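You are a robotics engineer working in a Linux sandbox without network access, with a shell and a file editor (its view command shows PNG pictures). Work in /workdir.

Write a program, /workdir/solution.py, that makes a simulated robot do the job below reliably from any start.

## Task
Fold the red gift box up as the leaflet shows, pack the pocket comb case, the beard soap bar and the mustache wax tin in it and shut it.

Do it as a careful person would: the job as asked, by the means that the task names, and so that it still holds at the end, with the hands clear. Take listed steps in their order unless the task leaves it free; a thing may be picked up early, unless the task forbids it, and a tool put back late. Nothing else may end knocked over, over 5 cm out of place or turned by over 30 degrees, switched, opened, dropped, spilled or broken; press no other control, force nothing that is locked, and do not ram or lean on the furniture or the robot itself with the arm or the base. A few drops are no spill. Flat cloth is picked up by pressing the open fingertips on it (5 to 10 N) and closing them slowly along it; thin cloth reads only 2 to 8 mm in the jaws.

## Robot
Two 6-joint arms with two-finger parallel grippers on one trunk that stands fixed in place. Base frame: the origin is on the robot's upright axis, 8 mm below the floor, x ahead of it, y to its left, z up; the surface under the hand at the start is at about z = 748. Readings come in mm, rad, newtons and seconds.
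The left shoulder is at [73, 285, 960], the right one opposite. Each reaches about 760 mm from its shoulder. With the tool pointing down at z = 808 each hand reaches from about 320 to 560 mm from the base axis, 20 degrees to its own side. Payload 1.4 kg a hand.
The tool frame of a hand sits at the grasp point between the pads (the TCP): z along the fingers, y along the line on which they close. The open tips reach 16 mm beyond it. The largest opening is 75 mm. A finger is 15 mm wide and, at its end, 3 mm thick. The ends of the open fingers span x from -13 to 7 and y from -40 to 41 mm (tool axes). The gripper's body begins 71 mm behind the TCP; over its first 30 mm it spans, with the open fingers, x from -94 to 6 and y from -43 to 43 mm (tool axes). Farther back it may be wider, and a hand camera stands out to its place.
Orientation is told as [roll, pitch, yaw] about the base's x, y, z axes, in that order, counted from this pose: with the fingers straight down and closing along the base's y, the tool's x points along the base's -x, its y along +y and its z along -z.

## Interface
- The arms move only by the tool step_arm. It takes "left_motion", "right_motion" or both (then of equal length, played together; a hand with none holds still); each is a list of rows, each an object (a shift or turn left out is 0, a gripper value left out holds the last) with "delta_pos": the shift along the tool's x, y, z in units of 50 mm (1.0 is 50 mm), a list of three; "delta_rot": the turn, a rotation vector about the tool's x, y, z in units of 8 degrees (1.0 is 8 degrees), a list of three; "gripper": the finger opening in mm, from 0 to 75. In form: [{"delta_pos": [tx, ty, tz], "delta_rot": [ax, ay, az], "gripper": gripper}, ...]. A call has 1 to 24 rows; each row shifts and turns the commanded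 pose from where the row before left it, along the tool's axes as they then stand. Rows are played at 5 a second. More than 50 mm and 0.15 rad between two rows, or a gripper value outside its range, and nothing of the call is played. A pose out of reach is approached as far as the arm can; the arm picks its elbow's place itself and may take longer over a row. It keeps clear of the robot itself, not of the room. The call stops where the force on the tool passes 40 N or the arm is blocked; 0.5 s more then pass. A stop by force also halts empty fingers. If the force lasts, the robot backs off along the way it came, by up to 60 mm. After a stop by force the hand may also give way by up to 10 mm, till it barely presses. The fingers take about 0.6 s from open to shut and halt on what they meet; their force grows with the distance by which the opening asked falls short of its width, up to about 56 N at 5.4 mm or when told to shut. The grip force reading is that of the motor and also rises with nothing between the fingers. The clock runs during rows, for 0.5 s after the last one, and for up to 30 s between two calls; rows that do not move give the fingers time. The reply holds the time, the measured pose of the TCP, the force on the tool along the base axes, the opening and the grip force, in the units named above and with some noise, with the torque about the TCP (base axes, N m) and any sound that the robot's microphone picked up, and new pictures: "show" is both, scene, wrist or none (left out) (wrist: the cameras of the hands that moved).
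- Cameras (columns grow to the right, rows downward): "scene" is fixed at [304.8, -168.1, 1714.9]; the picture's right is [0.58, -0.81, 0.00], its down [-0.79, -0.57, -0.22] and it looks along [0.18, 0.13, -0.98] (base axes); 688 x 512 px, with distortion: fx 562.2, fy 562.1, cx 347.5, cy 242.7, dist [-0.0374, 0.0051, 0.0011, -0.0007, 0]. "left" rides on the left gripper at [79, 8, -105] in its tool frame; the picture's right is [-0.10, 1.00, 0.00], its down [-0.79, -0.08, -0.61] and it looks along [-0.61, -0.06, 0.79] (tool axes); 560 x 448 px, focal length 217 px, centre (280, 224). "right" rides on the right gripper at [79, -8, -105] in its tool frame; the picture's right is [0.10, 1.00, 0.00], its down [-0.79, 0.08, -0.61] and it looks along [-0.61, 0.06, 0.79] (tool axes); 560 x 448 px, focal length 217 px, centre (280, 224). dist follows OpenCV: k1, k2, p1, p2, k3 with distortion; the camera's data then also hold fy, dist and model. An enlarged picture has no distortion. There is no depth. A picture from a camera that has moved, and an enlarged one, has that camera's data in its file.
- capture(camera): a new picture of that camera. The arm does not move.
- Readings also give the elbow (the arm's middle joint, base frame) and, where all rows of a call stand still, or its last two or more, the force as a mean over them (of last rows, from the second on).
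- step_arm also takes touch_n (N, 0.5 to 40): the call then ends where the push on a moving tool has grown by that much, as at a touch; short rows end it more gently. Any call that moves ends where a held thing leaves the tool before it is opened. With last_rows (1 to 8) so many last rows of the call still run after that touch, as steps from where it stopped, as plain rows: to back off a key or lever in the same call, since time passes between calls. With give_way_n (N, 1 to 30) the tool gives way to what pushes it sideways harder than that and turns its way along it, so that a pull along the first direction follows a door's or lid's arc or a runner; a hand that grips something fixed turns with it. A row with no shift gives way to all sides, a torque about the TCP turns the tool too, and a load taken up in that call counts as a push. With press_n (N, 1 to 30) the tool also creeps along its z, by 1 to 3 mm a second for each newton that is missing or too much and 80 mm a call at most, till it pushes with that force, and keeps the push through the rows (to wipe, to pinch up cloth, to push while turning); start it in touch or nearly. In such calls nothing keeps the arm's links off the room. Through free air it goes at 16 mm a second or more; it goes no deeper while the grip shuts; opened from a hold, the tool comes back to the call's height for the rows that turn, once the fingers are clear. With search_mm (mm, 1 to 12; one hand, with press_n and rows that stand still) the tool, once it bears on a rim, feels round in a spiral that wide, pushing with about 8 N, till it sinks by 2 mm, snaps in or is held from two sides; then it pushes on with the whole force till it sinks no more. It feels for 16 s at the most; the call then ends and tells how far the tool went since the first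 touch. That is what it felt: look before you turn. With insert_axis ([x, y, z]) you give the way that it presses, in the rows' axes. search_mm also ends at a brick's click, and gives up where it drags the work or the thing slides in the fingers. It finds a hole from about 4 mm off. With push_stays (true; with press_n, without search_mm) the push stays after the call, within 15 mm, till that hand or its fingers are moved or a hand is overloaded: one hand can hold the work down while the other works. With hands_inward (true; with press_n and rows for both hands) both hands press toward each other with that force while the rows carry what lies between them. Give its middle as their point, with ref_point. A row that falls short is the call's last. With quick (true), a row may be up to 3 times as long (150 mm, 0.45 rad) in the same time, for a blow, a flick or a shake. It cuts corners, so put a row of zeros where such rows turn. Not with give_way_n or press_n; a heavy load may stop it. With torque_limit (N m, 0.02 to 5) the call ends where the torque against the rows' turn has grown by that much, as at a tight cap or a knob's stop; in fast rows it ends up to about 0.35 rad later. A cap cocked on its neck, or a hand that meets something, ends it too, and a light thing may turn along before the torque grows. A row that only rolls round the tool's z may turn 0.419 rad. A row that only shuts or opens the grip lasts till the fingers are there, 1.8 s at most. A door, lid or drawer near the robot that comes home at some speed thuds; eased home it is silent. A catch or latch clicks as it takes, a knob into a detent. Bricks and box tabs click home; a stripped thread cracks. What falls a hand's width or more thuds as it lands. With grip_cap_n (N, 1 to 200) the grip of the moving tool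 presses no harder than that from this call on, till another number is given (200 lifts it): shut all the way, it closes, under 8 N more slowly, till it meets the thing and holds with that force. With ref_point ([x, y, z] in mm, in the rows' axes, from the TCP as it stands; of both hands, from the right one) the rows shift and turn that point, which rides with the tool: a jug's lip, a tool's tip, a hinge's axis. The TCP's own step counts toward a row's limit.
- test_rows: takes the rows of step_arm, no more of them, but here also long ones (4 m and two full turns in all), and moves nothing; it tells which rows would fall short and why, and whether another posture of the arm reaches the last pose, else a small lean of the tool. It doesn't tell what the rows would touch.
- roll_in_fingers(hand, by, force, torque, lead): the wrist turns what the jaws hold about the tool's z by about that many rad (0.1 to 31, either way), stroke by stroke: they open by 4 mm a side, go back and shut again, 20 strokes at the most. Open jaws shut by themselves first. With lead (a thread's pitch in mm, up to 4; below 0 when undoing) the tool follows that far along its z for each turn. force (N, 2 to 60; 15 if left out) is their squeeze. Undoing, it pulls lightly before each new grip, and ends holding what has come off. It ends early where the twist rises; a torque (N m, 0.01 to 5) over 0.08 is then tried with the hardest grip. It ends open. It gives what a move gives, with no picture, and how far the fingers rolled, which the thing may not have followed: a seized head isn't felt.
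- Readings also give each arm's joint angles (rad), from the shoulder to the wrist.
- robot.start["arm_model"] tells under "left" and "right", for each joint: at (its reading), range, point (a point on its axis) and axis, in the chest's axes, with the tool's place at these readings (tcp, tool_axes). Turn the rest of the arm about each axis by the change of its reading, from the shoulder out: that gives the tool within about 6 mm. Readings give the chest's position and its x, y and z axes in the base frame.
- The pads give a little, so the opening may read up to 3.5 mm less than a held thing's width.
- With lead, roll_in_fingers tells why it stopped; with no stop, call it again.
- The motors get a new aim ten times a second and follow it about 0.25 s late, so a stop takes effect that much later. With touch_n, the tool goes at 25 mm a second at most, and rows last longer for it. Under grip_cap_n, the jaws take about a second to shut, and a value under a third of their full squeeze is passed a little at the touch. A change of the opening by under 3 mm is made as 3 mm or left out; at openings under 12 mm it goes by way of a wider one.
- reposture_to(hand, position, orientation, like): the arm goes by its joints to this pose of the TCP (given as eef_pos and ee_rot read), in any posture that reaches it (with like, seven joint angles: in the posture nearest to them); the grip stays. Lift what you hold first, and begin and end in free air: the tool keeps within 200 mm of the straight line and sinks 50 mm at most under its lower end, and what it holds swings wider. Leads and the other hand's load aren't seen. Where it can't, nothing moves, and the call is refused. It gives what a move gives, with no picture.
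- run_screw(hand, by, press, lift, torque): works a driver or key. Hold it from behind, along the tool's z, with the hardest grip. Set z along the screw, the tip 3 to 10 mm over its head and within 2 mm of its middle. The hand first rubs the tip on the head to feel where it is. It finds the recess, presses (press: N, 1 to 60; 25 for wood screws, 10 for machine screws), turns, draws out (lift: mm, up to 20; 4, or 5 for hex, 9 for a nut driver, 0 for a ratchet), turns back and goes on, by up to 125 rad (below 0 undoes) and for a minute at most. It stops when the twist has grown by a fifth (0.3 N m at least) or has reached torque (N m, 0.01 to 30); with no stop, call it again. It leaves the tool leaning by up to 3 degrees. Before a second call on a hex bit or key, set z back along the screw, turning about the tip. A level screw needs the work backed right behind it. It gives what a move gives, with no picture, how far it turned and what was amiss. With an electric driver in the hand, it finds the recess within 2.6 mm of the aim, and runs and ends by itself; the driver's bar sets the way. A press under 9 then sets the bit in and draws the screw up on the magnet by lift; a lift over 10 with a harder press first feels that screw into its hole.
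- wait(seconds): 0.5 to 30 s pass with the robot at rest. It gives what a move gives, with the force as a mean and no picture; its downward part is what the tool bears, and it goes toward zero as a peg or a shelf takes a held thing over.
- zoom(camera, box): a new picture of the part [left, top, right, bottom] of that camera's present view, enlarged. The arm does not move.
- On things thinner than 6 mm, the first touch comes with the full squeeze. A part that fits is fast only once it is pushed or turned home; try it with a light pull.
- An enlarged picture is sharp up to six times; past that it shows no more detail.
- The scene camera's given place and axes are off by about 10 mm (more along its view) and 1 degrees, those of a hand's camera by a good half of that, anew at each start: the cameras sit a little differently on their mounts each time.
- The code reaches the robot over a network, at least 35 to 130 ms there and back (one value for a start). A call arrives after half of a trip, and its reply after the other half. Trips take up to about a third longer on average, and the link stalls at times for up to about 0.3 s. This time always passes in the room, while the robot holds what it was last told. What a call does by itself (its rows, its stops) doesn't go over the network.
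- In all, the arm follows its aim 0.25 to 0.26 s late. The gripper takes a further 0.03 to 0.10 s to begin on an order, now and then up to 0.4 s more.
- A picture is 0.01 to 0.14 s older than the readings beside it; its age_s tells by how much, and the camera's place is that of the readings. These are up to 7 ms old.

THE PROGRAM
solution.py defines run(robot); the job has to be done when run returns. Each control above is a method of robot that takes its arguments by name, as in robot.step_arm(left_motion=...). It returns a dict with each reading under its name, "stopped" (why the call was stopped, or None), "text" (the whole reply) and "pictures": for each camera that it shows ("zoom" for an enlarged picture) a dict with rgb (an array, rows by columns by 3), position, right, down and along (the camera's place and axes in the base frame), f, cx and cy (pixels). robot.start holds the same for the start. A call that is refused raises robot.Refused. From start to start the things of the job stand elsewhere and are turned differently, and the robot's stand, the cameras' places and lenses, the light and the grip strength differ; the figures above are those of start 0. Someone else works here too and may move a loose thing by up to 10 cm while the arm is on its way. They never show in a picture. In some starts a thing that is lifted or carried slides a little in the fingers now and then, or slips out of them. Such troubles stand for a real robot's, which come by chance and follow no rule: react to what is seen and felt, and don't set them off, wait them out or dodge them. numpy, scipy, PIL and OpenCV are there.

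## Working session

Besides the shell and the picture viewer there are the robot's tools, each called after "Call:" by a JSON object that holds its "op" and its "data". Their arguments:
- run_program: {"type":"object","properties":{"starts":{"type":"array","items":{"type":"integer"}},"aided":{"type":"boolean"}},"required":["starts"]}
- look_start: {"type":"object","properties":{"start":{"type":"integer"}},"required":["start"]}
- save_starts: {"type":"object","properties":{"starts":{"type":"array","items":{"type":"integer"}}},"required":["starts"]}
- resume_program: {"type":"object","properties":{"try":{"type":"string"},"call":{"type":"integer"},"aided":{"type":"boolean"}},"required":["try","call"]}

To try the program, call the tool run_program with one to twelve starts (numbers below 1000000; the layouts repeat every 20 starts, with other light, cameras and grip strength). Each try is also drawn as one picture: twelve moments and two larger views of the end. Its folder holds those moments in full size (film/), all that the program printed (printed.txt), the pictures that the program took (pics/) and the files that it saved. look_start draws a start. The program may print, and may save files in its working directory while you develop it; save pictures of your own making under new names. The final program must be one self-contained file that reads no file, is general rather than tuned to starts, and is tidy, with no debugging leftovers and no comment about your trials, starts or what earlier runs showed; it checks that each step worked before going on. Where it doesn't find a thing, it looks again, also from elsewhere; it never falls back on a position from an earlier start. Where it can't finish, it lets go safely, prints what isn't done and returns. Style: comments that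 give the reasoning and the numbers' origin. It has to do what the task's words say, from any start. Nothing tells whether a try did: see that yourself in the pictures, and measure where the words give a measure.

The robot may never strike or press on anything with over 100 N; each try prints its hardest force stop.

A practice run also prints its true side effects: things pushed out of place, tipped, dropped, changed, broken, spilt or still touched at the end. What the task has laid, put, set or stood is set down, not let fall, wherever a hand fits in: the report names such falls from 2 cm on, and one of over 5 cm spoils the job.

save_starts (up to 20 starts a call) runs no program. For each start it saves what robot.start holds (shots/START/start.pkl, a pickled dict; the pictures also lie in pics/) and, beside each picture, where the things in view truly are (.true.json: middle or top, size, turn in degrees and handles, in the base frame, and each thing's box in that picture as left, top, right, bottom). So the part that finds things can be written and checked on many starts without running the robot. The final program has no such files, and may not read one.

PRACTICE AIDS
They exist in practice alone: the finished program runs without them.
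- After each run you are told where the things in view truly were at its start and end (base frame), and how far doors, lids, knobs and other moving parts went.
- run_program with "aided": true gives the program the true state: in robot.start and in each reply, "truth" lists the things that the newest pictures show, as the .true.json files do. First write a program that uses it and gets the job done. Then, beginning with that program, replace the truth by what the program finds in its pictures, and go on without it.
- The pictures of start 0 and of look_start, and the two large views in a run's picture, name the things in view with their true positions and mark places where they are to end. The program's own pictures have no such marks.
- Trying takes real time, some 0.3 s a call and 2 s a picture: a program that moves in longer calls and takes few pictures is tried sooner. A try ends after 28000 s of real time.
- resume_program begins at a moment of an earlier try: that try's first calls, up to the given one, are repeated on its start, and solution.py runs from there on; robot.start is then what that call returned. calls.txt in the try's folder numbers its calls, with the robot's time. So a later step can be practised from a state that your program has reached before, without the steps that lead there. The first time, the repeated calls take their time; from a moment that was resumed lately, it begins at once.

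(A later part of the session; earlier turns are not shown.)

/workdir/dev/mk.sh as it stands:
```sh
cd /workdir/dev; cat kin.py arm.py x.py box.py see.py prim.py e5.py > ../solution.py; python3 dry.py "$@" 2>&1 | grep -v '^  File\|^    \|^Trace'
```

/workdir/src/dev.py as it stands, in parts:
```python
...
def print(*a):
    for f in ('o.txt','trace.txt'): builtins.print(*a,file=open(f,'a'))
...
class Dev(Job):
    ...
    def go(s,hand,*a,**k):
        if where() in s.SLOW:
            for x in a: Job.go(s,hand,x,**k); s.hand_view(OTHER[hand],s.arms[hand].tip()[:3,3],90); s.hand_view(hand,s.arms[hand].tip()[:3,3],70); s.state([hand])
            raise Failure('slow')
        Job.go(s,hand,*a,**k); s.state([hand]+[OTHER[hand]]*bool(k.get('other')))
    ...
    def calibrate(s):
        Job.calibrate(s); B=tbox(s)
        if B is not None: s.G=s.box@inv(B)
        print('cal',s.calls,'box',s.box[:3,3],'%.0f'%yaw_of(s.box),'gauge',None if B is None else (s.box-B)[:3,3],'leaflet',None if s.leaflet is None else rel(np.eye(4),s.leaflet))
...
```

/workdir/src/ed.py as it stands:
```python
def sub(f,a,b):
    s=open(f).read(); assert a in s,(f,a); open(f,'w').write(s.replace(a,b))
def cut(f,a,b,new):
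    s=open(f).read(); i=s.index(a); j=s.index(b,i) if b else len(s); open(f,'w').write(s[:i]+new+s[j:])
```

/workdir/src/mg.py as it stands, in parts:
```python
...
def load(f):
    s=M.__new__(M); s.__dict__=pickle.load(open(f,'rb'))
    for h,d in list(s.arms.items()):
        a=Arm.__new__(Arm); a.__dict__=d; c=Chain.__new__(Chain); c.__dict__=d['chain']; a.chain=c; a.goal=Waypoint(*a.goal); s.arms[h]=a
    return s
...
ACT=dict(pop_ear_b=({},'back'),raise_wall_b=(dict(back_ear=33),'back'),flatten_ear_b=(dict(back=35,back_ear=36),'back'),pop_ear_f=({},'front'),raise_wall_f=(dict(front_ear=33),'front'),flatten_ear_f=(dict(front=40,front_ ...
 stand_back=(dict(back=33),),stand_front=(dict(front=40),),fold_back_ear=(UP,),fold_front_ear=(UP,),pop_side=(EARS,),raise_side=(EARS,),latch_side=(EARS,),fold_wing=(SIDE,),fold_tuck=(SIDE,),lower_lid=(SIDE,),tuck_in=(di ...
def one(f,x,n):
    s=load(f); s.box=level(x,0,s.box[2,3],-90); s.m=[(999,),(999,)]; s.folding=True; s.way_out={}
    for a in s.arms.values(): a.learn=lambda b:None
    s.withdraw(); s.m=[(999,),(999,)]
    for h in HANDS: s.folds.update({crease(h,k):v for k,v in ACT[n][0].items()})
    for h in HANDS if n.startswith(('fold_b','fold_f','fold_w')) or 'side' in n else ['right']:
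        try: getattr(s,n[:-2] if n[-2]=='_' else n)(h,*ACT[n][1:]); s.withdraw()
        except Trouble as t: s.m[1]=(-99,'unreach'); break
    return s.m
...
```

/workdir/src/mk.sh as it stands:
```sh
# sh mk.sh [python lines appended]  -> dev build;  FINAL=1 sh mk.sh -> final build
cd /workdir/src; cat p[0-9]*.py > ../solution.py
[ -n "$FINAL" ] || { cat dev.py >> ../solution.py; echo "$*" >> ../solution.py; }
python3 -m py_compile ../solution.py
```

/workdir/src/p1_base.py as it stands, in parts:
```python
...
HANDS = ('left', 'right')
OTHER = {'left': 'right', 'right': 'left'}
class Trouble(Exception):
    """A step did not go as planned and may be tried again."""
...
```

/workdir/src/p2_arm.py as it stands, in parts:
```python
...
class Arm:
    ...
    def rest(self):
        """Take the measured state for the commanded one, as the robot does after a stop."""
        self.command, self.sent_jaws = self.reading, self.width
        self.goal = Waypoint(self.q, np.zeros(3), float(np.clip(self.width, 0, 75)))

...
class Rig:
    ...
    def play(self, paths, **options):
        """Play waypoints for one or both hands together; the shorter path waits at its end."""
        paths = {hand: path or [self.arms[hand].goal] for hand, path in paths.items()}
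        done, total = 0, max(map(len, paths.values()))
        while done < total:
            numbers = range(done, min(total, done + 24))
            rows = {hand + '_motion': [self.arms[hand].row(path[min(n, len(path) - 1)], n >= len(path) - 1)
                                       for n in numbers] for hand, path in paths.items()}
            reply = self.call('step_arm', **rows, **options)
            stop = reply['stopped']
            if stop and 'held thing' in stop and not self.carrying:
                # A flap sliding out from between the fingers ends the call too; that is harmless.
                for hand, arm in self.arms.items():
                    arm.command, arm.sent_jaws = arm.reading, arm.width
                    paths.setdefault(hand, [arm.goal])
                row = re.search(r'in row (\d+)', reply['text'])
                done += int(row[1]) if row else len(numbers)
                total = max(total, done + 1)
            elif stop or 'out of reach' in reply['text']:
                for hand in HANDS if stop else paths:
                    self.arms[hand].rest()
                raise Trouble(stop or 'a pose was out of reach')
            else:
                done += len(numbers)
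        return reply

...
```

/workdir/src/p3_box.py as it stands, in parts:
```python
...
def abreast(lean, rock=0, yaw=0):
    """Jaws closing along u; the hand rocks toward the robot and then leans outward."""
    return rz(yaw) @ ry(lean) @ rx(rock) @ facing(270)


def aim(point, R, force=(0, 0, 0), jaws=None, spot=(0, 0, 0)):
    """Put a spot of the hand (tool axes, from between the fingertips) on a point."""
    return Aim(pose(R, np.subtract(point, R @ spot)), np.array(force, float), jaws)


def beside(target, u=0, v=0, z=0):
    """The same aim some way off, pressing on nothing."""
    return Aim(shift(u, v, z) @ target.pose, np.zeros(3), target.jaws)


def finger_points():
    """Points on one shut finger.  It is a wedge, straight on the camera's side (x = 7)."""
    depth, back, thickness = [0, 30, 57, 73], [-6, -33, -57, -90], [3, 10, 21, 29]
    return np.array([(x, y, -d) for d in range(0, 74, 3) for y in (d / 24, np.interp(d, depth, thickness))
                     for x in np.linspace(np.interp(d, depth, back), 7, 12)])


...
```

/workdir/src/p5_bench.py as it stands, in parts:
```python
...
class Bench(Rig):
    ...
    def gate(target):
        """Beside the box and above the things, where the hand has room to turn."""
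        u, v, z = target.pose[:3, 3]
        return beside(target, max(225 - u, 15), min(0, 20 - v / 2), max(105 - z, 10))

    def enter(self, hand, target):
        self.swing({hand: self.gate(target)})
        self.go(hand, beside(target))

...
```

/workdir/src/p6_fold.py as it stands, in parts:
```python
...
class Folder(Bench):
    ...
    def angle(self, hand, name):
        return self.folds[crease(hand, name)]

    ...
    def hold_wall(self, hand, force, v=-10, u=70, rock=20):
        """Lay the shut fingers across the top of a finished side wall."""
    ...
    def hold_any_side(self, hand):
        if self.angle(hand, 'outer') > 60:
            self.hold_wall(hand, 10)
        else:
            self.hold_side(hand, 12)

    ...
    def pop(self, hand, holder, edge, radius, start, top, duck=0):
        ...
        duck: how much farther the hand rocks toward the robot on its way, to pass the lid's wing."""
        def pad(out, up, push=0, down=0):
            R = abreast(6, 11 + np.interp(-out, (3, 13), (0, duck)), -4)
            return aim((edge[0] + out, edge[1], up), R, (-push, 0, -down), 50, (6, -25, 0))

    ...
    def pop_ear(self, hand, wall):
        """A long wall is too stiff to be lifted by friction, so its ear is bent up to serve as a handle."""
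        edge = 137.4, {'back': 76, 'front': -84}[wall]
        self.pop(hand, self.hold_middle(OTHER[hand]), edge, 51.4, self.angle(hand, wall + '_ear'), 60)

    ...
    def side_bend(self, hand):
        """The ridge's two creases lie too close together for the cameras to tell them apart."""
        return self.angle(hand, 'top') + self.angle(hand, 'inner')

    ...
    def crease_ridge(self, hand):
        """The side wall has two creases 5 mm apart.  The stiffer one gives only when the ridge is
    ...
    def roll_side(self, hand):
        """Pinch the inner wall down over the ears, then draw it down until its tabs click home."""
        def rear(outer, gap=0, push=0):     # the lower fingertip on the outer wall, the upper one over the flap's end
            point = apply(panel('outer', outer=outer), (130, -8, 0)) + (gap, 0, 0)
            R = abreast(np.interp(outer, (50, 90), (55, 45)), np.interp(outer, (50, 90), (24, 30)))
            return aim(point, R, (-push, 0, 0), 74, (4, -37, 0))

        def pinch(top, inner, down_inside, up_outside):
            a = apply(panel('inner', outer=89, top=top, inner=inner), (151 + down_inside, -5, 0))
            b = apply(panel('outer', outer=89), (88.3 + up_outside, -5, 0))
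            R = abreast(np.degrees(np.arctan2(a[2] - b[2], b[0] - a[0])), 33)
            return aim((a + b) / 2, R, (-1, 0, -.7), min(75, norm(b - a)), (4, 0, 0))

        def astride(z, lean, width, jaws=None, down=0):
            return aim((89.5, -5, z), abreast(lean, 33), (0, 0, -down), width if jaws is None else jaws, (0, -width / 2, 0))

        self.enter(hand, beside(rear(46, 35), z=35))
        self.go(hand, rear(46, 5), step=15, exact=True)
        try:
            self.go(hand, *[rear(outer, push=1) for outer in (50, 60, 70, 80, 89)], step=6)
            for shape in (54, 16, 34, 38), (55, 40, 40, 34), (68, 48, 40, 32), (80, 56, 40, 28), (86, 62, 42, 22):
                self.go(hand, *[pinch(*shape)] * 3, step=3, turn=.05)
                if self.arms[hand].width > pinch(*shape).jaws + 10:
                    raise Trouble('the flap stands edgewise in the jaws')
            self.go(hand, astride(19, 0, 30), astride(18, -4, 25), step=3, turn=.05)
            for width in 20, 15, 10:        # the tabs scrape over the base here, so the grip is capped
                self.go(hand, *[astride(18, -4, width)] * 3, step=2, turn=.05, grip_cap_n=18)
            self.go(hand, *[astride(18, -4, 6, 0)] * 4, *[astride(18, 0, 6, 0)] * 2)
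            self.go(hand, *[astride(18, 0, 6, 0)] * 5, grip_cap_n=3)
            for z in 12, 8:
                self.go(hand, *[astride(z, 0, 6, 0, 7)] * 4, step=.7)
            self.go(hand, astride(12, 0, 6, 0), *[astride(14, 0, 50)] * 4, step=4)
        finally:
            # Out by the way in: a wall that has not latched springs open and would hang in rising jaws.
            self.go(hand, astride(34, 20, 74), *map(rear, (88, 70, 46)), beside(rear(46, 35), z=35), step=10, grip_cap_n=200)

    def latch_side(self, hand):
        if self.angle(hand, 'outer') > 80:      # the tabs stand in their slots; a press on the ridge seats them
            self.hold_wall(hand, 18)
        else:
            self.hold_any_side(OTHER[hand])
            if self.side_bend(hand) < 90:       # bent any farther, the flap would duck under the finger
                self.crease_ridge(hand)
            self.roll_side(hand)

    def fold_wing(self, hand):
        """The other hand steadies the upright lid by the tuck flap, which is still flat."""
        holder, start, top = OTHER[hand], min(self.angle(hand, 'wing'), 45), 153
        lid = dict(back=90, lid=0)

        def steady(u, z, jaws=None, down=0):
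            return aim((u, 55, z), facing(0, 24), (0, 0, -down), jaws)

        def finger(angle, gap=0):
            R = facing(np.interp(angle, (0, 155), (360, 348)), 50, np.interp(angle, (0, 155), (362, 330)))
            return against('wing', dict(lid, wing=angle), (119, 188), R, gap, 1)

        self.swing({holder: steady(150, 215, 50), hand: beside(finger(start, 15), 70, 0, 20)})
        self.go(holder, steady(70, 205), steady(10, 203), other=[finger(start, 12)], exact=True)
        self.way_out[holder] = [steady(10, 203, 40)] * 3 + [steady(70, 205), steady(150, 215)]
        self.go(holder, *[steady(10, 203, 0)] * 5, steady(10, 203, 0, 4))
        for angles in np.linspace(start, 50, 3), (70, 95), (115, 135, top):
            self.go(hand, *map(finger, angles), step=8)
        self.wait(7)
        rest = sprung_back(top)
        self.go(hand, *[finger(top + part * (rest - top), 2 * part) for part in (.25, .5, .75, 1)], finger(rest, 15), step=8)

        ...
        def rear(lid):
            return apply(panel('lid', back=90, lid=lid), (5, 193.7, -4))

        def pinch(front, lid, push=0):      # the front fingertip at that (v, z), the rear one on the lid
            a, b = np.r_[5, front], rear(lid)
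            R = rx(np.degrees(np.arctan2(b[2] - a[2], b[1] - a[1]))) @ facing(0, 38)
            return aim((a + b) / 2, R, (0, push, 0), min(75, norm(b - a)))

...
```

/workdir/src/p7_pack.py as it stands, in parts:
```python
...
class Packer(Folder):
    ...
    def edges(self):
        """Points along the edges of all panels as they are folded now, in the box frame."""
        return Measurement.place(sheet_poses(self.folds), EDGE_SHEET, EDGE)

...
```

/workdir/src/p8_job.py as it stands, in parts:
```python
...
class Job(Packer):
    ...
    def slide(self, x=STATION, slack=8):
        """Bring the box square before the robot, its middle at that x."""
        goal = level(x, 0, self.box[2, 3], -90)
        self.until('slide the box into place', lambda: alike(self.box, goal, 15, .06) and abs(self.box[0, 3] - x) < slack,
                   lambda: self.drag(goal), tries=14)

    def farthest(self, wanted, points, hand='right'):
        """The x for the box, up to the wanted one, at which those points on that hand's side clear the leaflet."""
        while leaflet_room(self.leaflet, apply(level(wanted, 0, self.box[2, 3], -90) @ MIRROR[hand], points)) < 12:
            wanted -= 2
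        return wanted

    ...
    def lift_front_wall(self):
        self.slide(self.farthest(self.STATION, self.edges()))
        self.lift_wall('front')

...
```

```bash
cd /workdir/runs; sed -n '1p;/lift_back_wall/,$p' 122_start54/o.txt | cut -c1-110 | grep -v '^fold'; awk '($1>280 && $1<300) || ($2>280 && $2<300)' 122_start54/trace.txt | cut -c1-150; echo;  awk '($1>190 && $1<203) || ($2>190 && $2<203)' 122_start58/trace.txt | cut -c1-150
```

```text
cal 40 box [ 294.8 -166.   745.2] -98 gauge [-3.1 -7.   2.2] leaflet [ 610.8  -67.4 -102.3]
-- lift_back_wall 240
263 drag mv[ 0 -5  0]
  !! 289 stroke:3 left hand out of reach, approached as far as the arm can: row 5 (row 5: the arm would meet t
296 pop_ear l f mv[ 59 -25   0] Lfe=10
  !! 299 hold_flat:5 stopped in row 3 (right hand): the force on the tool passed its limit at 41 N (the readin
304 pop_ear l f mv[-47  17   0] Lfe=10
  !! 319 stroke:3 left hand out of reach, approached as far as the arm can: row 4 (row 4: the arm would meet t
326 pop_ear l f mv[ 53 -20   0] Lfe=11
  !! 329 hold_flat:5 stopped in row 3 (right hand): the force on the tool passed its limit at 48 N (the readin
334 pop_ear l f mv[-41  17   0] Lfe=10
  !! 350 stroke:3 left hand out of reach, approached as far as the arm can: row 1 (row 1: the arm would meet t
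357 pop_ear l f mv[ 49 -21   0] Lfe=11
  !! 360 hold_flat:5 stopped in row 3 (right hand): the force on the tool passed its limit at 46 N (the readin
365 pop_ear l f mv[-47  19   1] Lfe=10
FAILED 365 Failure('could not fold the left front_ear') ['lift_front_wall:1994', 'lift_wall:1988', 'bend:1941'
real 541 s
281 stroke:6 L[ 83.6 -74.1  40.7] g50 F[ 0  1 -1] box[-2.   1.7 -0.1] Lfe=10
282 stroke:7 box[-2.   1.7 -0.1]
283 stroke:10 L[118.6 -72.7  31.7] g50 F[-1  0 -1] R[34.2 -2.7  1.1] g52 F[ 3 -2 24] box[-2.   1.7 -0.1]
288 stroke:1 L[117.1 -74.1  11.4] g50 F[1 0 1] box[-2.   1.7 -0.1]
  !! 289 stroke:3 left hand out of reach, approached as far as the arm can: row 5 (row 5: the arm would meet the robot's body; short by 4.0 mm and 0.0
290 back_off:13 L[121.4 -89.3  63.3] g60 F[ 1 -1 -2] box[-2.   1.7 -0.1]
291 withdraw:6 L[223.  -88.9 102.5] g60 F[-1  0 -1] box[-2.   1.7 -0.1]
292 withdraw:6 R[242.4 -41.9  76.4] g52 F[-1 -1 -2] box[ 58.3 -24.7   0.1] l=-1.3
296 pop_ear l f mv[ 59 -25   0] Lfe=10
298 hold_flat:3 R[ 74.5 -35.6   8. ] g51 F[ 8 -3 22] box[-46.6  17.   -0.1] l=-0.5
  !! 299 hold_flat:5 stopped in row 3 (right hand): the force on the tool passed its limit at 41 N (the readings are from after the stop)

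192 stroke:1 R[116.9  84.7   9.3] g50 F[0 1 0] 
193 stroke:3 R[111.2  81.    2.9] g51 F[ 7 -3  4] L[31.6 -3.5  3.1] g52 F[ 8 -1 27] 
194 stroke:6 R[103.   80.8  31.7] g51 F[4 0 1]  Rbe=34
195 stroke:7 
196 stroke:10 R[121.   82.8  27.1] g50 F[0 1 0] L[34.1 -4.9  0.8] g52 F[ 4 -2 26]  Rbe=14
198 stroke:1 R[119.1  85.6  10.7] g50 F[0 0 0] 
  !! 199 stroke:3 stopped in row 11 (left hand): the force on the tool passed its limit at 40 N (the readings are from after the stop)
200 back_off:13 R[113.4  70.1  65.6] g60 F[ 0 -1 -1] 
201 withdraw:6 R[223.9  54.9 103.9] g60 F[0 2 0] 
202 withdraw:6 L[225.3  -3.1 105.1] g52 F[-1  0 -1] 
```

```bash
cd /workdir/runs; cat 118_*/trace.txt 122_*/trace.txt | grep heard | awk '{print $3}' | sort | uniq -c; for d in 122_start{42,43,45,49}; do grep -E '^[0-9]+ roll_side:(26|27|28|30|31)' $d/trace.txt | sed -E 's/box\[[^]]*\]//; s/^[0-9]+ roll_side//; s/[LR]\[ *([0-9.]+) +[-0-9.]+ +([0-9.]+) *\]/\1,\2/; s/F\[[^]]*\]//; s/ [LR][bf]e=[0-9]+//g' | tr -s ' ' | tr '\n' ' ' | sed 's/:31\([^:]*\)/:31\1\n/g' | sed -E 's/^(:26[^:]*){2}//'; done; grep -m1 'out of reach, app' 122_start54/trace.txt | cut -c1-300; grep -rh -m1 "out of reach, app" --include=printed.txt --include=o.txt . 2>/dev/null | awk 'length>230' | head -2 | cut -c1-500
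```

```text
      8 bear_down:1
     29 roll_side:30
:26 83.,20.2 g9 Li=104 Lt=73 :27 84.7,20. g6 Li=110 Lt=70 Ri=0.8 Ro=-1.7 Rt=0.5 :28 84.5,19.8 g6  :30 84.6,15.1 g6 Li=94 Lt=86 Ro=-1.2 :30 84.2,8.8 g6  :31 63.8,13.5 g50 Ri=0.2 Ro=-0.4 
:26 81.2,20.9 g9 Ri=104 Rt=74 :27 83.3,20.1 g6 Ri=109 Rt=71 :28 83.3,20.1 g6  :30 82.4,17.5 g6  :30 82.4,17.2 g6  :31 63.5,16. g50 Ri=106 Rt=73 
:26 84.5,20.8 g9 Li=105 Lt=73 :27 85.1,20.7 g6 Li=108 :28 85.1,20.6 g6  :30 85.1,15.2 g6 Li=92 Lt=88 :30 84.2,9.8 g6  :31 65.,13.9 g50  
:26 82.3,17.5 g11  :27 81.4,17.5 g6 Ri=109 Rt=72 :28 81.4,17.5 g6  :30 81.6,15.1 g6 Ri=92 Rt=88 :30 81.7,9.5 g6  :31 62.2,14.5 g50  
:26 83.9,19.2 g10 Li=106 Lt=73 :27 84.4,19.2 g6 Li=111 Lt=69 Ro=-0.8 :28 84.3,19.2 g6  :30 83.9,11.4 g6 Li=92 Lt=88 Ro=-0.1 :30 83.8,8.8 g6  :31 63.8,12.8 g50  
:26 82.,19.2 g8 Ri=104 Rt=74 :27 83.5,17.4 g6 Ri=107 :28 83.5,16.9 g6  :30 83.4,13.6 g6 Ri=95 Rt=85 :30 84.,6.1 g7  :31 66.,15.5 g50 Ri=93 
:26 82.7,21.9 g9 Li=105 Lt=73 :27 84.5,21.5 g6 Li=108 Ri=1.1 Ro=-2.1 Rt=0.7 :28 84.5,21.9 g6  :30 85.,15.1 g6 Li=96 Lt=85 Ri=0.6 Ro=-1.3 :30 85.1,10.4 g6  :31 67.3,16.5 g50 Ro=-0.6 Rt=0.2 
:26 81.8,18.5 g13 l=0.0 :27 81.8,18.7 g6 l=0.6 Ri=110 Rt=70 :28 82.3,18.6 g6  :30 82.4,12.7 g6 Ri=95 Rt=85 :30 82.3,8.3 g6  :31 64.4,15.2 g50 Ri=93 
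  !! 289 stroke:3 left hand out of reach, approached as far as the arm can: row 5 (row 5: the arm would meet the robot's body; short by 4.0 mm and 0.017 rad)
  !! 267 ['right hand out of reach, approached as far as the arm can: row 1 (row 1: the arm would meet the other arm; short by 47.0 mm and 0.14 rad)', 'stopped in row 1 (left hand): the held thing left the tool; the commanded pose is now the measured one']
```

```bash
cd /workdir/src; export OMP_NUM_THREADS=1; cat > e.py <<'EOF'
from ed import *
sub('p2_arm.py','''                for hand in HANDS if stop else paths:
                    self.arms[hand].rest()
''','''                for hand, arm in self.arms.items():
                    if stop or f'{hand} hand out of reach' in reply['text']:
                        arm.rest()
''')
cut('p6_fold.py','''        def astride(z, lean''','''    def fold_wing''','''        self.enter(hand, beside(rear(46, 35), z=35))
        self.go(hand, rear(46, 5), step=15, exact=True)
        try:
            self.go(hand, *[rear(outer, push=1) for outer in (50, 60, 70, 80, 89)], step=6)
            for shape in (54, 16, 34, 38), (55, 40, 40, 34), (68, 48, 40, 32), (80, 56, 40, 28), (86, 62, 42, 22):
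                self.go(hand, *[pinch(*shape)] * 3, step=3, turn=.05)
                if self.arms[hand].width > pinch(*shape).jaws + 10:
                    raise Trouble('the flap stands edgewise in the jaws')
            self.go(hand, astride(19, 0, 30), astride(18, -4, 25), step=3, turn=.05)
            for width in 20, 15, 10:        # the tabs scrape over the base here, so the grip is capped
                self.go(hand, *[astride(18, -4, width)] * 3, step=2, turn=.05, grip_cap_n=18)
            self.go(hand, *[astride(18, -4, 6, 0)] * 4, *[astride(18, 0, 6, 0)] * 2)
            self.draw_down(hand)
        finally:
            # Out by the way in: a wall that has not latched springs open and would hang in rising jaws.
            self.go(hand, astride(34, 20, 74), *map(rear, (88, 70, 46)), beside(rear(46, 35), z=35), step=10, grip_cap_n=200)

    def draw_down(self, hand):
        """A firm pinch carries the tabs past their slots; under a light one they drop in as the jaws slide down."""
        clicks = self.clicks
        for _ in range(3):
            self.go(hand, astride(18, 0, 6, 0), *[astride(18, 0, 6, 0)] * 7, grip_cap_n=3)
            for z in 12, 8:
                self.go(hand, *[astride(z, 0, 6, 0, 7)] * 4, step=.7)
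            self.go(hand, astride(12, 0, 6, 0), *[astride(12, 0, 13)] * 3, astride(20, 0, 13), step=4)
            if self.clicks > clicks:
                break
        self.go(hand, *[astride(18, 0, 50)] * 3, step=4)

    def seat_side(self, hand):
        """For a wall that stays rolled over but has not clicked: draw it down again, then press on its ridge."""
        over = beside(astride(80, 0, 36), 14)
        self.enter(hand, over)
        self.go(hand, beside(over, z=-60), step=10, exact=True)
        self.go(hand, astride(20, 0, 13), step=3)
        self.draw_down(hand)
        self.go(hand, beside(over, z=-55), over, self.gate(over), step=10, grip_cap_n=200)
        self.hold_wall(hand, 18)

    def latch_side(self, hand):
        self.hold_any_side(OTHER[hand])
        if self.angle(hand, 'outer') > 80:
            return self.seat_side(hand)
        if self.side_bend(hand) < 90:       # bent any farther, the flap would duck under the finger
            self.crease_ridge(hand)
        self.roll_side(hand)

''')
sub('p6_fold.py',"astride(18, 0, 6, 0), *[astride(18, 0, 6, 0)] * 7,","*[astride(18, 0, 6, 0)] * 8,")
sub('p3_box.py','''def finger_points''','''def astride(z, lean, width, jaws=None, down=0):
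    """Jaws over a side wall, the outer fingertip on it at the height z."""
    return aim((89.5, -5, z), abreast(lean, 33), (0, 0, -down), width if jaws is None else jaws, (0, -width / 2, 0))


def finger_points''')
sub('mg.py',"for h in HANDS if n.startswith(('fold_b','fold_f','fold_w')) or 'side' in n else ['right']:","for h in ['right'] if n in ('fold_tuck','lower_lid','tuck_in','press_lid') else HANDS:")
sub('mg.py',"latch_side=(EARS,),","latch_side=(EARS,),seat_side=(SIDE,),")
EOF
python3 e.py; sh mk.sh; tail -6 mg.py; R="122_*" python3 mg.py "[383]" pop_ear_f raise_wall_f flatten_ear_f seat_side;  R="122_*" python3 mg.py "[405]" pop_ear_f raise_wall_f flatten_ear_f
```

```text
    import multiprocessing as mp
    F=sorted(glob.glob('/workdir/runs/%s/calibrate.pkl'%os.environ.get('R','111_start*')))
    with mp.Pool(2) as p:
      for n in sys.argv[2:] or ACT:
        for x in eval(sys.argv[1]):
            r=p.starmap(one,[(f,x,n) for f in F]); print(n,x,'body',*min(a for a,b in r),sorted(a[0] for a,b in r)[1:6:2],'joint',*min(b for a,b in r),sorted(b[0] for a,b in r)[1:6:2],flush=True)
pop_ear_f 383 body -10 stroke:3 p11 [-4, -2, -1] joint 17 withdraw:9 j6 [20, 21, 22]
raise_wall_f 383 body 6 raise_wall:13 p11 [16, 18, 18] joint 1 withdraw:6 j4 [1, 4, 5]
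flatten_ear_f 383 body 83 flatten_ear:12 p8 [85, 90, 91] joint 17 withdraw:9 j6 [20, 21, 22]
seat_side 383 body 12 draw_down:6 p11 [16, 18, 19] joint 12 hold_wall:4 j5 [12, 13, 14]
pop_ear_f 405 body 12 stroke:3 p11 [17, 20, 20] joint 17 withdraw:9 j6 [20, 21, 22]
raise_wall_f 405 body 29 raise_wall:12 p11 [38, 40, 40] joint 1 withdraw:6 j4 [1, 1, 1]
flatten_ear_f 405 body 102 withdraw:9 p11 [106, 108, 112] joint 17 withdraw:9 j6 [20, 21, 22]
```

```bash
cd /workdir/src; export OMP_NUM_THREADS=1; cat > e.py <<'EOF'
from ed import *
sub('p6_fold.py',"'front': -84}","'front': -80}")
sub('p8_job.py',"        self.slide(self.farthest(self.STATION, self.edges()))\n","        self.slide(self.farthest(self.STATION + 12, self.edges()))      # the front ear lies nearest to the trunk\n")
EOF
python3 e.py; sh mk.sh "RESUME=('122_start42','fold_left_side')
def _f(s):
    i=[x for x in (lambda f:[pickle.load(f) for _ in iter(lambda:f.peek(1),b'')])(open('/workdir/runs/122_start42/insp.pkl','rb')) if x['call']==794][0]; s.box,s.folds=i['box'],i['folds']; s.call('wait',seconds=.5)
    for a in s.arms.values(): a.command=a.chain.forward(a.q+(a.traits(a.q)*a.lead).sum(1))
    Job.fold_right_side(s)
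Dev.fold_right_side=_f; UNTIL='fold_right_side'"; cat > t.py <<'EOF'
from mg import *
o={}
for f in sorted(glob.glob('/workdir/runs/1[12]*_start*/calibrate.pkl')):
    try: s=load(f); s.folds['back']=28; o[int(f.split('start')[1].split('/')[0])%20]=s.farthest(403,s.edges())
    except Exception as e: pass
print(sorted(o.items()))
EOF
python3 t.py
```

```text
[(0, 403), (1, 403), (2, 403), (3, 377), (4, 403), (5, 391), (6, 403), (7, 403), (8, 403), (9, 403), (10, 403), (11, 391), (12, 403), (13, 403), (14, 403), (15, 403), (16, 403), (17, 403), (18, 397), (19, 403)]
```

Call:
{"op": "resume_program", "data": {"try": "122_start42", "call": 794, "aided": true}}

```text
start 42: the program ran to its end; ended at 1441 s after 40 calls; force stops 0; side effects: none; picture: runs/123_start42/film.png
truly, at the start (base frame, mm): red gift box middle [294.0, -11.0, 742.0], turned -96.0 degrees; pocket comb case middle [451.0, -274.0, 749.0], turned 103.0 degrees; red gift box inside top [298.0, -12.0, 743.0], turned -96.0 degrees; beard soap bar middle [376.0, -442.0, 751.0], turned -41.0 degrees; mustache wax tin middle [416.0, 338.0, 750.0], turned 178.0 degrees; red gift box front wall middle [210.0, -2.0, 742.0], turned to 0.0 degrees (shut 90.0, open 0.0); red gift box left outer wall middle [306.0, 106.0, 742.0], turned to -0.0 degrees (shut 90.0, open 0.0); red gift box left front ear middle [223.0, 107.0, 742.0], turned to -0.0 degrees (shut 90.0, open 0.0); red gift box left wall top middle [310.0, 137.0, 742.0], turned to 0.0 degrees (shut 90.0, open 0.0); red gift box back wall middle [379.0, -20.0, 742.0], turned to -0.0 degrees (shut 90.0, open 0.0); red gift box right inner wall middle [276.0, -190.0, 742.0], turned to 0.0 degrees (shut 90.0, open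 0.0); red gift box left back ear middle [389.0, 90.0, 742.0], turned to 0.0 degrees (shut 90.0, open 0.0); red gift box left inner wall middle [313.0, 167.0, 742.0], turned to 0.0 degrees (shut 90.0, open 0.0); red gift box right wall top middle [279.0, -159.0, 742.0], turned to 0.0 degrees (shut 90.0, open 0.0); red gift box right outer wall middle [282.0, -128.0, 742.0], turned to -0.0 degrees (shut 90.0, open 0.0); red gift box right back ear middle [366.0, -130.0, 742.0], turned to 0.0 degrees (shut 90.0, open 0.0)
truly, at the end (base frame, mm): red gift box middle [403.0, 7.0, 742.0], turned -91.0 degrees; pocket comb case middle [429.0, -355.0, 749.0], turned 163.0 degrees; red gift box inside top [407.0, 7.0, 743.0], turned -91.0 degrees; beard soap bar middle [376.0, -442.0, 751.0], turned -41.0 degrees; mustache wax tin middle [425.0, 361.0, 750.0], turned 178.0 degrees; red gift box right lid wing middle [459.0, -96.0, 857.0], turned to -1.2 degrees (shut 90.0, open 0.0); red gift box left lid wing middle [460.0, 108.0, 857.0], turned to -0.2 degrees (shut 90.0, open 0.0); red gift box left wall top middle [404.0, 93.0, 800.0], turned to 95.6 degrees (shut 90.0, open 0.0); red gift box right wall top middle [402.0, -80.0, 800.0], turned to 96.1 degrees (shut 90.0, open 0.0); red gift box left front ear middle [372.0, 93.0, 770.0], turned to 89.5 degrees (shut 90.0, open 0.0); red gift box right front ear middle [370.0, -79.0, 770.0], turned to 89.5 degrees (shut 90.0, open 0.0); red gift box left outer wall middle [404.0, 95.0, 771.0], turned to 89.6 degrees (shut 90.0, open 0.0); red gift box right outer wall middle [402.0, -82.0, 771.0], turned to 89.6 degrees (shut 90.0, open 0.0); red gift box left inner wall middle [404.0, 90.0, 771.0], turned to 83.7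 degrees (shut 90.0, open 0.0); red gift box right inner wall middle [402.0, -77.0, 771.0], turned to 84.3 degrees (shut 90.0, open 0.0); red gift box right back ear middle [433.0, -80.0, 770.0], turned to 89.5 degrees (shut 90.0, open 0.0)
truly, parts that move: red gift box front wall turns from 90 (shut) to 0 (open) degrees: 0 at the start, 0 to 152.2 on the way, 89.5 at the end; red gift box left outer wall turns from 90 (shut) to 0 (open) degrees: -0 at the start, -0.4 to 90.5 on the way, 89.6 at the end; red gift box left front ear turns from 90 (shut) to 0 (open) degrees: -0 at the start, -27.6 to 156.3 on the way, 89.5 at the end; red gift box left wall top turns from 90 (shut) to 0 (open) degrees: 0 at the start, -0.8 to 100.6 on the way, 95.6 at the end; red gift box back wall turns from 90 (shut) to 0 (open) degrees: -0 at the start, -0 to 152.6 on the way, 90 at the end; red gift box right inner wall turns from 90 (shut) to 0 (open) degrees: 0 at the start, -0.2 to 109.1 on the way, 84.3 at the end; red gift box left back ear turns from 90 (shut) to 0 (open) degrees: 0 at the start, -27.6 to 155.3 on the way, 89.5 at the end; red gift box left inner wall turns from 90 (shut) to 0 (open) degrees: 0 at the start, -0.1 to 110.1 on the way, 83.7 at the end
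```

```bash
cd /workdir/runs/123_start42; cut -c1-140 o.txt; grep -E 'seat_side|draw_down' trace.txt | cut -c1-130 | head -24
```

```text
  !! 684 draw_down:6 heard: click, click
703 latch_side r sh0.69 Rfe=98(90) Ri=77(84) Ro=94(90) Rt=107(96)
-- fold_right_side 703
real 77 s
676 seat_side:3 R[91.3 -3.2 77. ] g36 F[ 1 -1  0]  Rbe=90 Rfe=90 Ro=90 Rw=-1.2
681 seat_side:4 R[88.7 -3.  18.6] g36 F[ 0 -1 -1] 
682 seat_side:5 R[85.6 -4.6 18.8] g13 F[ 0 -2 -1] 
683 draw_down:4 R[85.5 -2.1 19.3] g6 F[ 0 -1  2]  Ri=109 Rt=71
  !! 684 draw_down:6 heard: click, click
684 draw_down:6 R[85.1 -2.3 10. ] g6 F[-1  0  8]  f=89 Ri=92 Rt=88
685 draw_down:6 R[85.1 -1.9  5.5] g6 F[-1  0  7] 
686 draw_down:7 R[88.8  0.1 16. ] g13 F[-1  1  0] 
687 draw_down:10 R[69.8  0.1 16. ] g50 F[ 1 -1  0] 
688 seat_side:7 R[226.9  -1.9 105.4] g36 F[-2  1  0] 
```

```bash
cd /workdir/src; export OMP_NUM_THREADS=1; cat > e.py <<'EOF'
from ed import *
sub('p6_fold.py','''        def pad(out, up, push=0, down=0):
            R = abreast(6, 11 + np.interp''','''        # Rocking the hand puts the pad's corner lowest; near the trunk, the hand camera has less room for that.
        rock = np.interp(self.box[0, 3] + edge[1], (294, 312), (3, 11))

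        def pad(out, up, push=0, down=0):
            R = abreast(6, rock + np.interp''')
sub('p8_job.py',"self.edges()))      # the front","self.edges()), slack=7)     # the front")
EOF
python3 e.py; sh mk.sh; R="122_*" python3 mg.py "[374,384,394]" pop_ear_f; rm -rf ../bak5; cp -r ../src ../bak5
```

```text
pop_ear_f 374 body 3 stroke:3 p11 [8, 11, 12] joint 17 withdraw:9 j6 [20, 21, 22]
pop_ear_f 384 body 3 stroke:3 p11 [8, 10, 11] joint 17 withdraw:9 j6 [20, 21, 22]
pop_ear_f 394 body 5 stroke:3 p11 [11, 13, 13] joint 17 withdraw:9 j6 [20, 21, 22]
```

Call:
{"op": "run_program", "data": {"starts": [40,41,44,48,50,53,55,56,57,59,54,63], "aided": true}}

```text
start 40: the program ran to its end; ended at 1860 s after 1115 calls; force stops 0; side effects: none; picture: runs/124_start40/film.png
truly, at the start (base frame, mm): red gift box middle [396.0, -114.0, 737.0], turned -63.0 degrees; pocket comb case middle [626.0, -272.0, 744.0], turned -112.0 degrees; red gift box inside top [400.0, -112.0, 738.0], turned -63.0 degrees; beard soap bar middle [349.0, -385.0, 745.0], turned 56.0 degrees; mustache wax tin middle [573.0, 156.0, 745.0], turned 122.0 degrees; red gift box right front ear middle [371.0, -250.0, 737.0], turned to -0.0 degrees (shut 90.0, open 0.0); red gift box right inner wall middle [476.0, -275.0, 737.0], turned to 0.0 degrees (shut 90.0, open 0.0); red gift box right wall top middle [462.0, -247.0, 737.0], turned to 0.0 degrees (shut 90.0, open 0.0); red gift box left inner wall middle [316.0, 47.0, 737.0], turned to 0.0 degrees (shut 90.0, open 0.0); red gift box left wall top middle [330.0, 19.0, 737.0], turned to 0.0 degrees (shut 90.0, open 0.0); red gift box right outer wall middle [448.0, -219.0, 737.0], turned to -0.0 degrees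 (shut 90.0, open 0.0); red gift box left outer wall middle [344.0, -9.0, 737.0], turned to -0.0 degrees (shut 90.0, open 0.0); red gift box left front ear middle [272.0, -52.0, 737.0], turned to -0.0 degrees (shut 90.0, open 0.0); red gift box front wall middle [320.0, -152.0, 737.0], turned to 0.0 degrees (shut 90.0, open 0.0); red gift box left back ear middle [421.0, 22.0, 737.0], turned to 0.0 degrees (shut 90.0, open 0.0); red gift box right back ear middle [520.0, -176.0, 737.0], turned to 0.0 degrees (shut 90.0, open 0.0)
truly, at the end (base frame, mm): red gift box middle [387.0, -3.0, 737.0], turned -89.0 degrees; pocket comb case middle [367.0, -16.0, 746.0], turned -93.0 degrees; red gift box inside top [391.0, -3.0, 738.0], turned -89.0 degrees; mustache wax tin middle [412.0, 36.0, 747.0], turned -147.0 degrees; red gift box right wall top middle [388.0, -89.0, 795.0], turned to 89.3 degrees (shut 90.0, open 0.0); red gift box left wall top middle [386.0, 83.0, 795.0], turned to 95.4 degrees (shut 90.0, open 0.0); red gift box right outer wall middle [388.0, -92.0, 766.0], turned to 89.6 degrees (shut 90.0, open 0.0); red gift box left front ear middle [355.0, 83.0, 765.0], turned to 89.6 degrees (shut 90.0, open 0.0); red gift box right inner wall middle [388.0, -87.0, 766.0], turned to 90.6 degrees (shut 90.0, open 0.0); red gift box right lid wing middle [387.0, -82.0, 771.0], turned to 92.2 degrees (shut 90.0, open 0.0); red gift box left outer wall middle [386.0, 85.0, 766.0], turned to 89.6 degrees (shut 90.0, open 0.0); red gift box left inner wall middle [386.0, 81.0, 766.0], turned to 84.5 degrees (shut 90.0, open 0.0); red gift box left lid wing middle [385.0, 76.0, 771.0], turned to 92.2 degrees (shut 90.0, open 0.0); red gift box right back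 ear middle [419.0, -89.0, 764.0], turned to 89.5 degrees (shut 90.0, open 0.0); red gift box left back ear middle [417.0, 83.0, 764.0], turned to 90.0 degrees (shut 90.0, open 0.0); red gift box lid middle [387.0, -3.0, 793.0], turned to 91.0 degrees (shut 90.0, open 0.0)
truly, parts that move: red gift box right front ear turns from 90 (shut) to 0 (open) degrees: -0 at the start, -32.5 to 157.9 on the way, 89.5 at the end; red gift box right inner wall turns from 90 (shut) to 0 (open) degrees: 0 at the start, 0 to 108.1 on the way, 90.6 at the end; red gift box right wall top turns from 90 (shut) to 0 (open) degrees: 0 at the start, -0.2 to 99.6 on the way, 89.3 at the end; red gift box left inner wall turns from 90 (shut) to 0 (open) degrees: 0 at the start, -0.1 to 108.2 on the way, 84.5 at the end; red gift box left wall top turns from 90 (shut) to 0 (open) degrees: 0 at the start, -0.6 to 101 on the way, 95.4 at the end; red gift box right outer wall turns from 90 (shut) to 0 (open) degrees: -0 at the start, -0.4 to 90.5 on the way, 89.6 at the end; red gift box left outer wall turns from 90 (shut) to 0 (open) degrees: -0 at the start, -0.1 to 90.5 on the way, 89.6 at the end; red gift box left front ear turns from 90 (shut) to 0 (open) degrees: -0 at the start, -30.3 to 156.8 on the way, 89.6 at the end

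start 41: the program ran to its end; ended at 1767 s after 1087 calls; force stops 0; side effects: none; picture: runs/124_start41/film.png
truly, at the start (base frame, mm): red gift box middle [290.0, -95.0, 735.0], turned -98.0 degrees; pocket comb case middle [489.0, -337.0, 742.0], turned -169.0 degrees; red gift box inside top [294.0, -96.0, 736.0], turned -98.0 degrees; beard soap bar middle [489.0, -420.0, 744.0], turned 154.0 degrees; mustache wax tin middle [392.0, 210.0, 743.0], turned 49.0 degrees; red gift box left outer wall middle [307.0, 21.0, 735.0], turned to -0.0 degrees (shut 90.0, open 0.0); red gift box left front ear middle [223.0, 26.0, 735.0], turned to -0.0 degrees (shut 90.0, open 0.0); red gift box left wall top middle [311.0, 52.0, 735.0], turned to 0.0 degrees (shut 90.0, open 0.0); red gift box left inner wall middle [315.0, 83.0, 735.0], turned to 0.0 degrees (shut 90.0, open 0.0); red gift box right back ear middle [357.0, -216.0, 735.0], turned to 0.0 degrees (shut 90.0, open 0.0); red gift box front wall middle [206.0, -84.0, 735.0], turned to 0.0 degrees (shut 90.0, open 0.0); red gift box left back ear middle [388.0, 2.0, 735.0], turned to 0.0 degrees (shut 90.0, open 0.0); red gift box right lid wing middle [445.0, -220.0, 735.0], turned to 0.0 degrees (shut 90.0, open 0.0); red gift box right inner wall middle [265.0, -273.0, 735.0], turned to 0.0 degrees (shut 90.0, open 0.0); red gift box right wall top middle [269.0, -243.0, 735.0], turned to 0.0 degrees (shut 90.0, open 0.0); red gift box back wall middle [374.0, -107.0, 735.0], turned to -0.0 degrees (shut 90.0, open 0.0)
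truly, at the end (base frame, mm): red gift box middle [392.0, -6.0, 735.0], turned -89.0 degrees; pocket comb case middle [373.0, -16.0, 744.0], turned -91.0 degrees; red gift box inside top [396.0, -6.0, 736.0], turned -89.0 degrees; mustache wax tin middle [417.0, 32.0, 745.0], turned 144.0 degrees; red gift box right wall top middle [393.0, -92.0, 793.0], turned to 88.9 degrees (shut 90.0, open 0.0); red gift box left wall top middle [390.0, 80.0, 793.0], turned to 90.5 degrees (shut 90.0, open 0.0); red gift box right outer wall middle [393.0, -94.0, 765.0], turned to 89.6 degrees (shut 90.0, open 0.0); red gift box left outer wall middle [390.0, 83.0, 765.0], turned to 89.5 degrees (shut 90.0, open 0.0); red gift box right lid wing middle [392.0, -86.0, 770.0], turned to 90.4 degrees (shut 90.0, open 0.0); red gift box left inner wall middle [390.0, 77.0, 765.0], turned to 88.8 degrees (shut 90.0, open 0.0); red gift box left lid wing middle [390.0, 72.0, 770.0], turned to 96.0 degrees (shut 90.0, open 0.0); red gift box left back ear middle [421.0, 81.0, 762.0], turned to 89.8 degrees (shut 90.0, open 0.0); red gift box lid middle [392.0, -6.0, 791.0], turned to 91.1 degrees (shut 90.0, open 0.0); red gift box front wall middle [335.0, -7.0, 764.0], turned to 89.3 degrees (shut 90.0, open 0.0); red gift box tuck flap middle [337.0, -7.0, 763.0], turned to 88.5 degrees (shut 90.0, open 0.0); red gift box back wall middle [447.0, -5.0, 764.0], turned to 91.1 degrees (shut 90.0, open 0.0)
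truly, parts that move: red gift box left outer wall turns from 90 (shut) to 0 (open) degrees: -0 at the start, -0.3 to 90.5 on the way, 89.5 at the end; red gift box left front ear turns from 90 (shut) to 0 (open) degrees: -0 at the start, -26.9 to 158 on the way, 89.5 at the end; red gift box left wall top turns from 90 (shut) to 0 (open) degrees: 0 at the start, -0.4 to 91.7 on the way, 90.5 at the end; red gift box left inner wall turns from 90 (shut) to 0 (open) degrees: 0 at the start, 0 to 105 on the way, 88.8 at the end; red gift box right back ear turns from 90 (shut) to 0 (open) degrees: 0 at the start, -29.7 to 158.3 on the way, 89.5 at the end; red gift box front wall turns from 90 (shut) to 0 (open) degrees: 0 at the start, 0 to 151.8 on the way, 89.3 at the end; red gift box left back ear turns from 90 (shut) to 0 (open) degrees: 0 at the start, -27.6 to 163.9 on the way, 89.8 at the end; red gift box right lid wing turns from 90 (shut) to 0 (open) degrees: 0 at the start, 0 to 153 on the way, 90.4 at the end

start 44: the program ran to its end; ended at 1986 s after 1186 calls; force stops 0; side effects: none; picture: runs/124_start44/film.png
truly, at the start (base frame, mm): red gift box middle [353.0, -10.0, 736.0], turned -66.0 degrees; pocket comb case middle [558.0, -299.0, 743.0], turned 145.0 degrees; red gift box inside top [357.0, -9.0, 737.0], turned -66.0 degrees; beard soap bar middle [425.0, -281.0, 744.0], turned 122.0 degrees; mustache wax tin middle [389.0, 324.0, 744.0], turned -144.0 degrees; red gift box left outer wall middle [305.0, 97.0, 736.0], turned to -0.0 degrees (shut 90.0, open 0.0); red gift box left wall top middle [292.0, 125.0, 736.0], turned to 0.0 degrees (shut 90.0, open 0.0); red gift box left inner wall middle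 [279.0, 153.0, 736.0], turned to 0.0 degrees (shut 90.0, open 0.0); red gift box left back ear middle [384.0, 125.0, 736.0], turned to 0.0 degrees (shut 90.0, open 0.0); red gift box left front ear middle [232.0, 56.0, 736.0], turned to -0.0 degrees (shut 90.0, open 0.0); red gift box back wall middle [431.0, 25.0, 736.0], turned to -0.0 degrees (shut 90.0, open 0.0); red gift box left lid wing middle [467.0, 153.0, 736.0], turned to 0.0 degrees (shut 90.0, open 0.0); red gift box front wall middle [276.0, -45.0, 736.0], turned to 0.0 degrees (shut 90.0, open 0.0); red gift box lid middle [507.0, 59.0, 736.0], turned to -0.0 degrees (shut 90.0, open 0.0); red gift box right outer wall middle [402.0, -117.0, 736.0], turned to -0.0 degrees (shut 90.0, open 0.0); red gift box right back ear middle [475.0, -77.0, 736.0], turned to 0.0 degrees (shut 90.0, open 0.0)
truly, at the end (base frame, mm): red gift box middle [407.0, 1.0, 736.0], turned -89.0 degrees; pocket comb case middle [380.0, -9.0, 745.0], turned -95.0 degrees; red gift box inside top [411.0, 1.0, 737.0], turned -89.0 degrees; mustache wax tin middle [428.0, 45.0, 746.0], turned -83.0 degrees; red gift box left wall top middle [405.0, 87.0, 794.0], turned to 96.1 degrees (shut 90.0, open 0.0); red gift box right wall top middle [408.0, -85.0, 794.0], turned to 88.8 degrees (shut 90.0, open 0.0); red gift box left front ear middle [373.0, 87.0, 764.0], turned to 89.5 degrees (shut 90.0, open 0.0); red gift box left outer wall middle [405.0, 90.0, 765.0], turned to 89.6 degrees (shut 90.0, open 0.0); red gift box right outer wall middle [408.0, -87.0, 765.0], turned to 89.6 degrees (shut 90.0, open 0.0); red gift box left inner wall middle [405.0, 85.0, 765.0], turned to 84.2 degrees (shut 90.0, open 0.0); red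 gift box left lid wing middle [404.0, 79.0, 770.0], turned to 95.5 degrees (shut 90.0, open 0.0); red gift box right inner wall middle [408.0, -82.0, 766.0], turned to 91.1 degrees (shut 90.0, open 0.0); red gift box right lid wing middle [407.0, -78.0, 770.0], turned to 93.3 degrees (shut 90.0, open 0.0); red gift box left back ear middle [436.0, 88.0, 763.0], turned to 89.5 degrees (shut 90.0, open 0.0); red gift box right back ear middle [439.0, -84.0, 763.0], turned to 89.5 degrees (shut 90.0, open 0.0); red gift box lid middle [407.0, 1.0, 792.0], turned to 91.2 degrees (shut 90.0, open 0.0)
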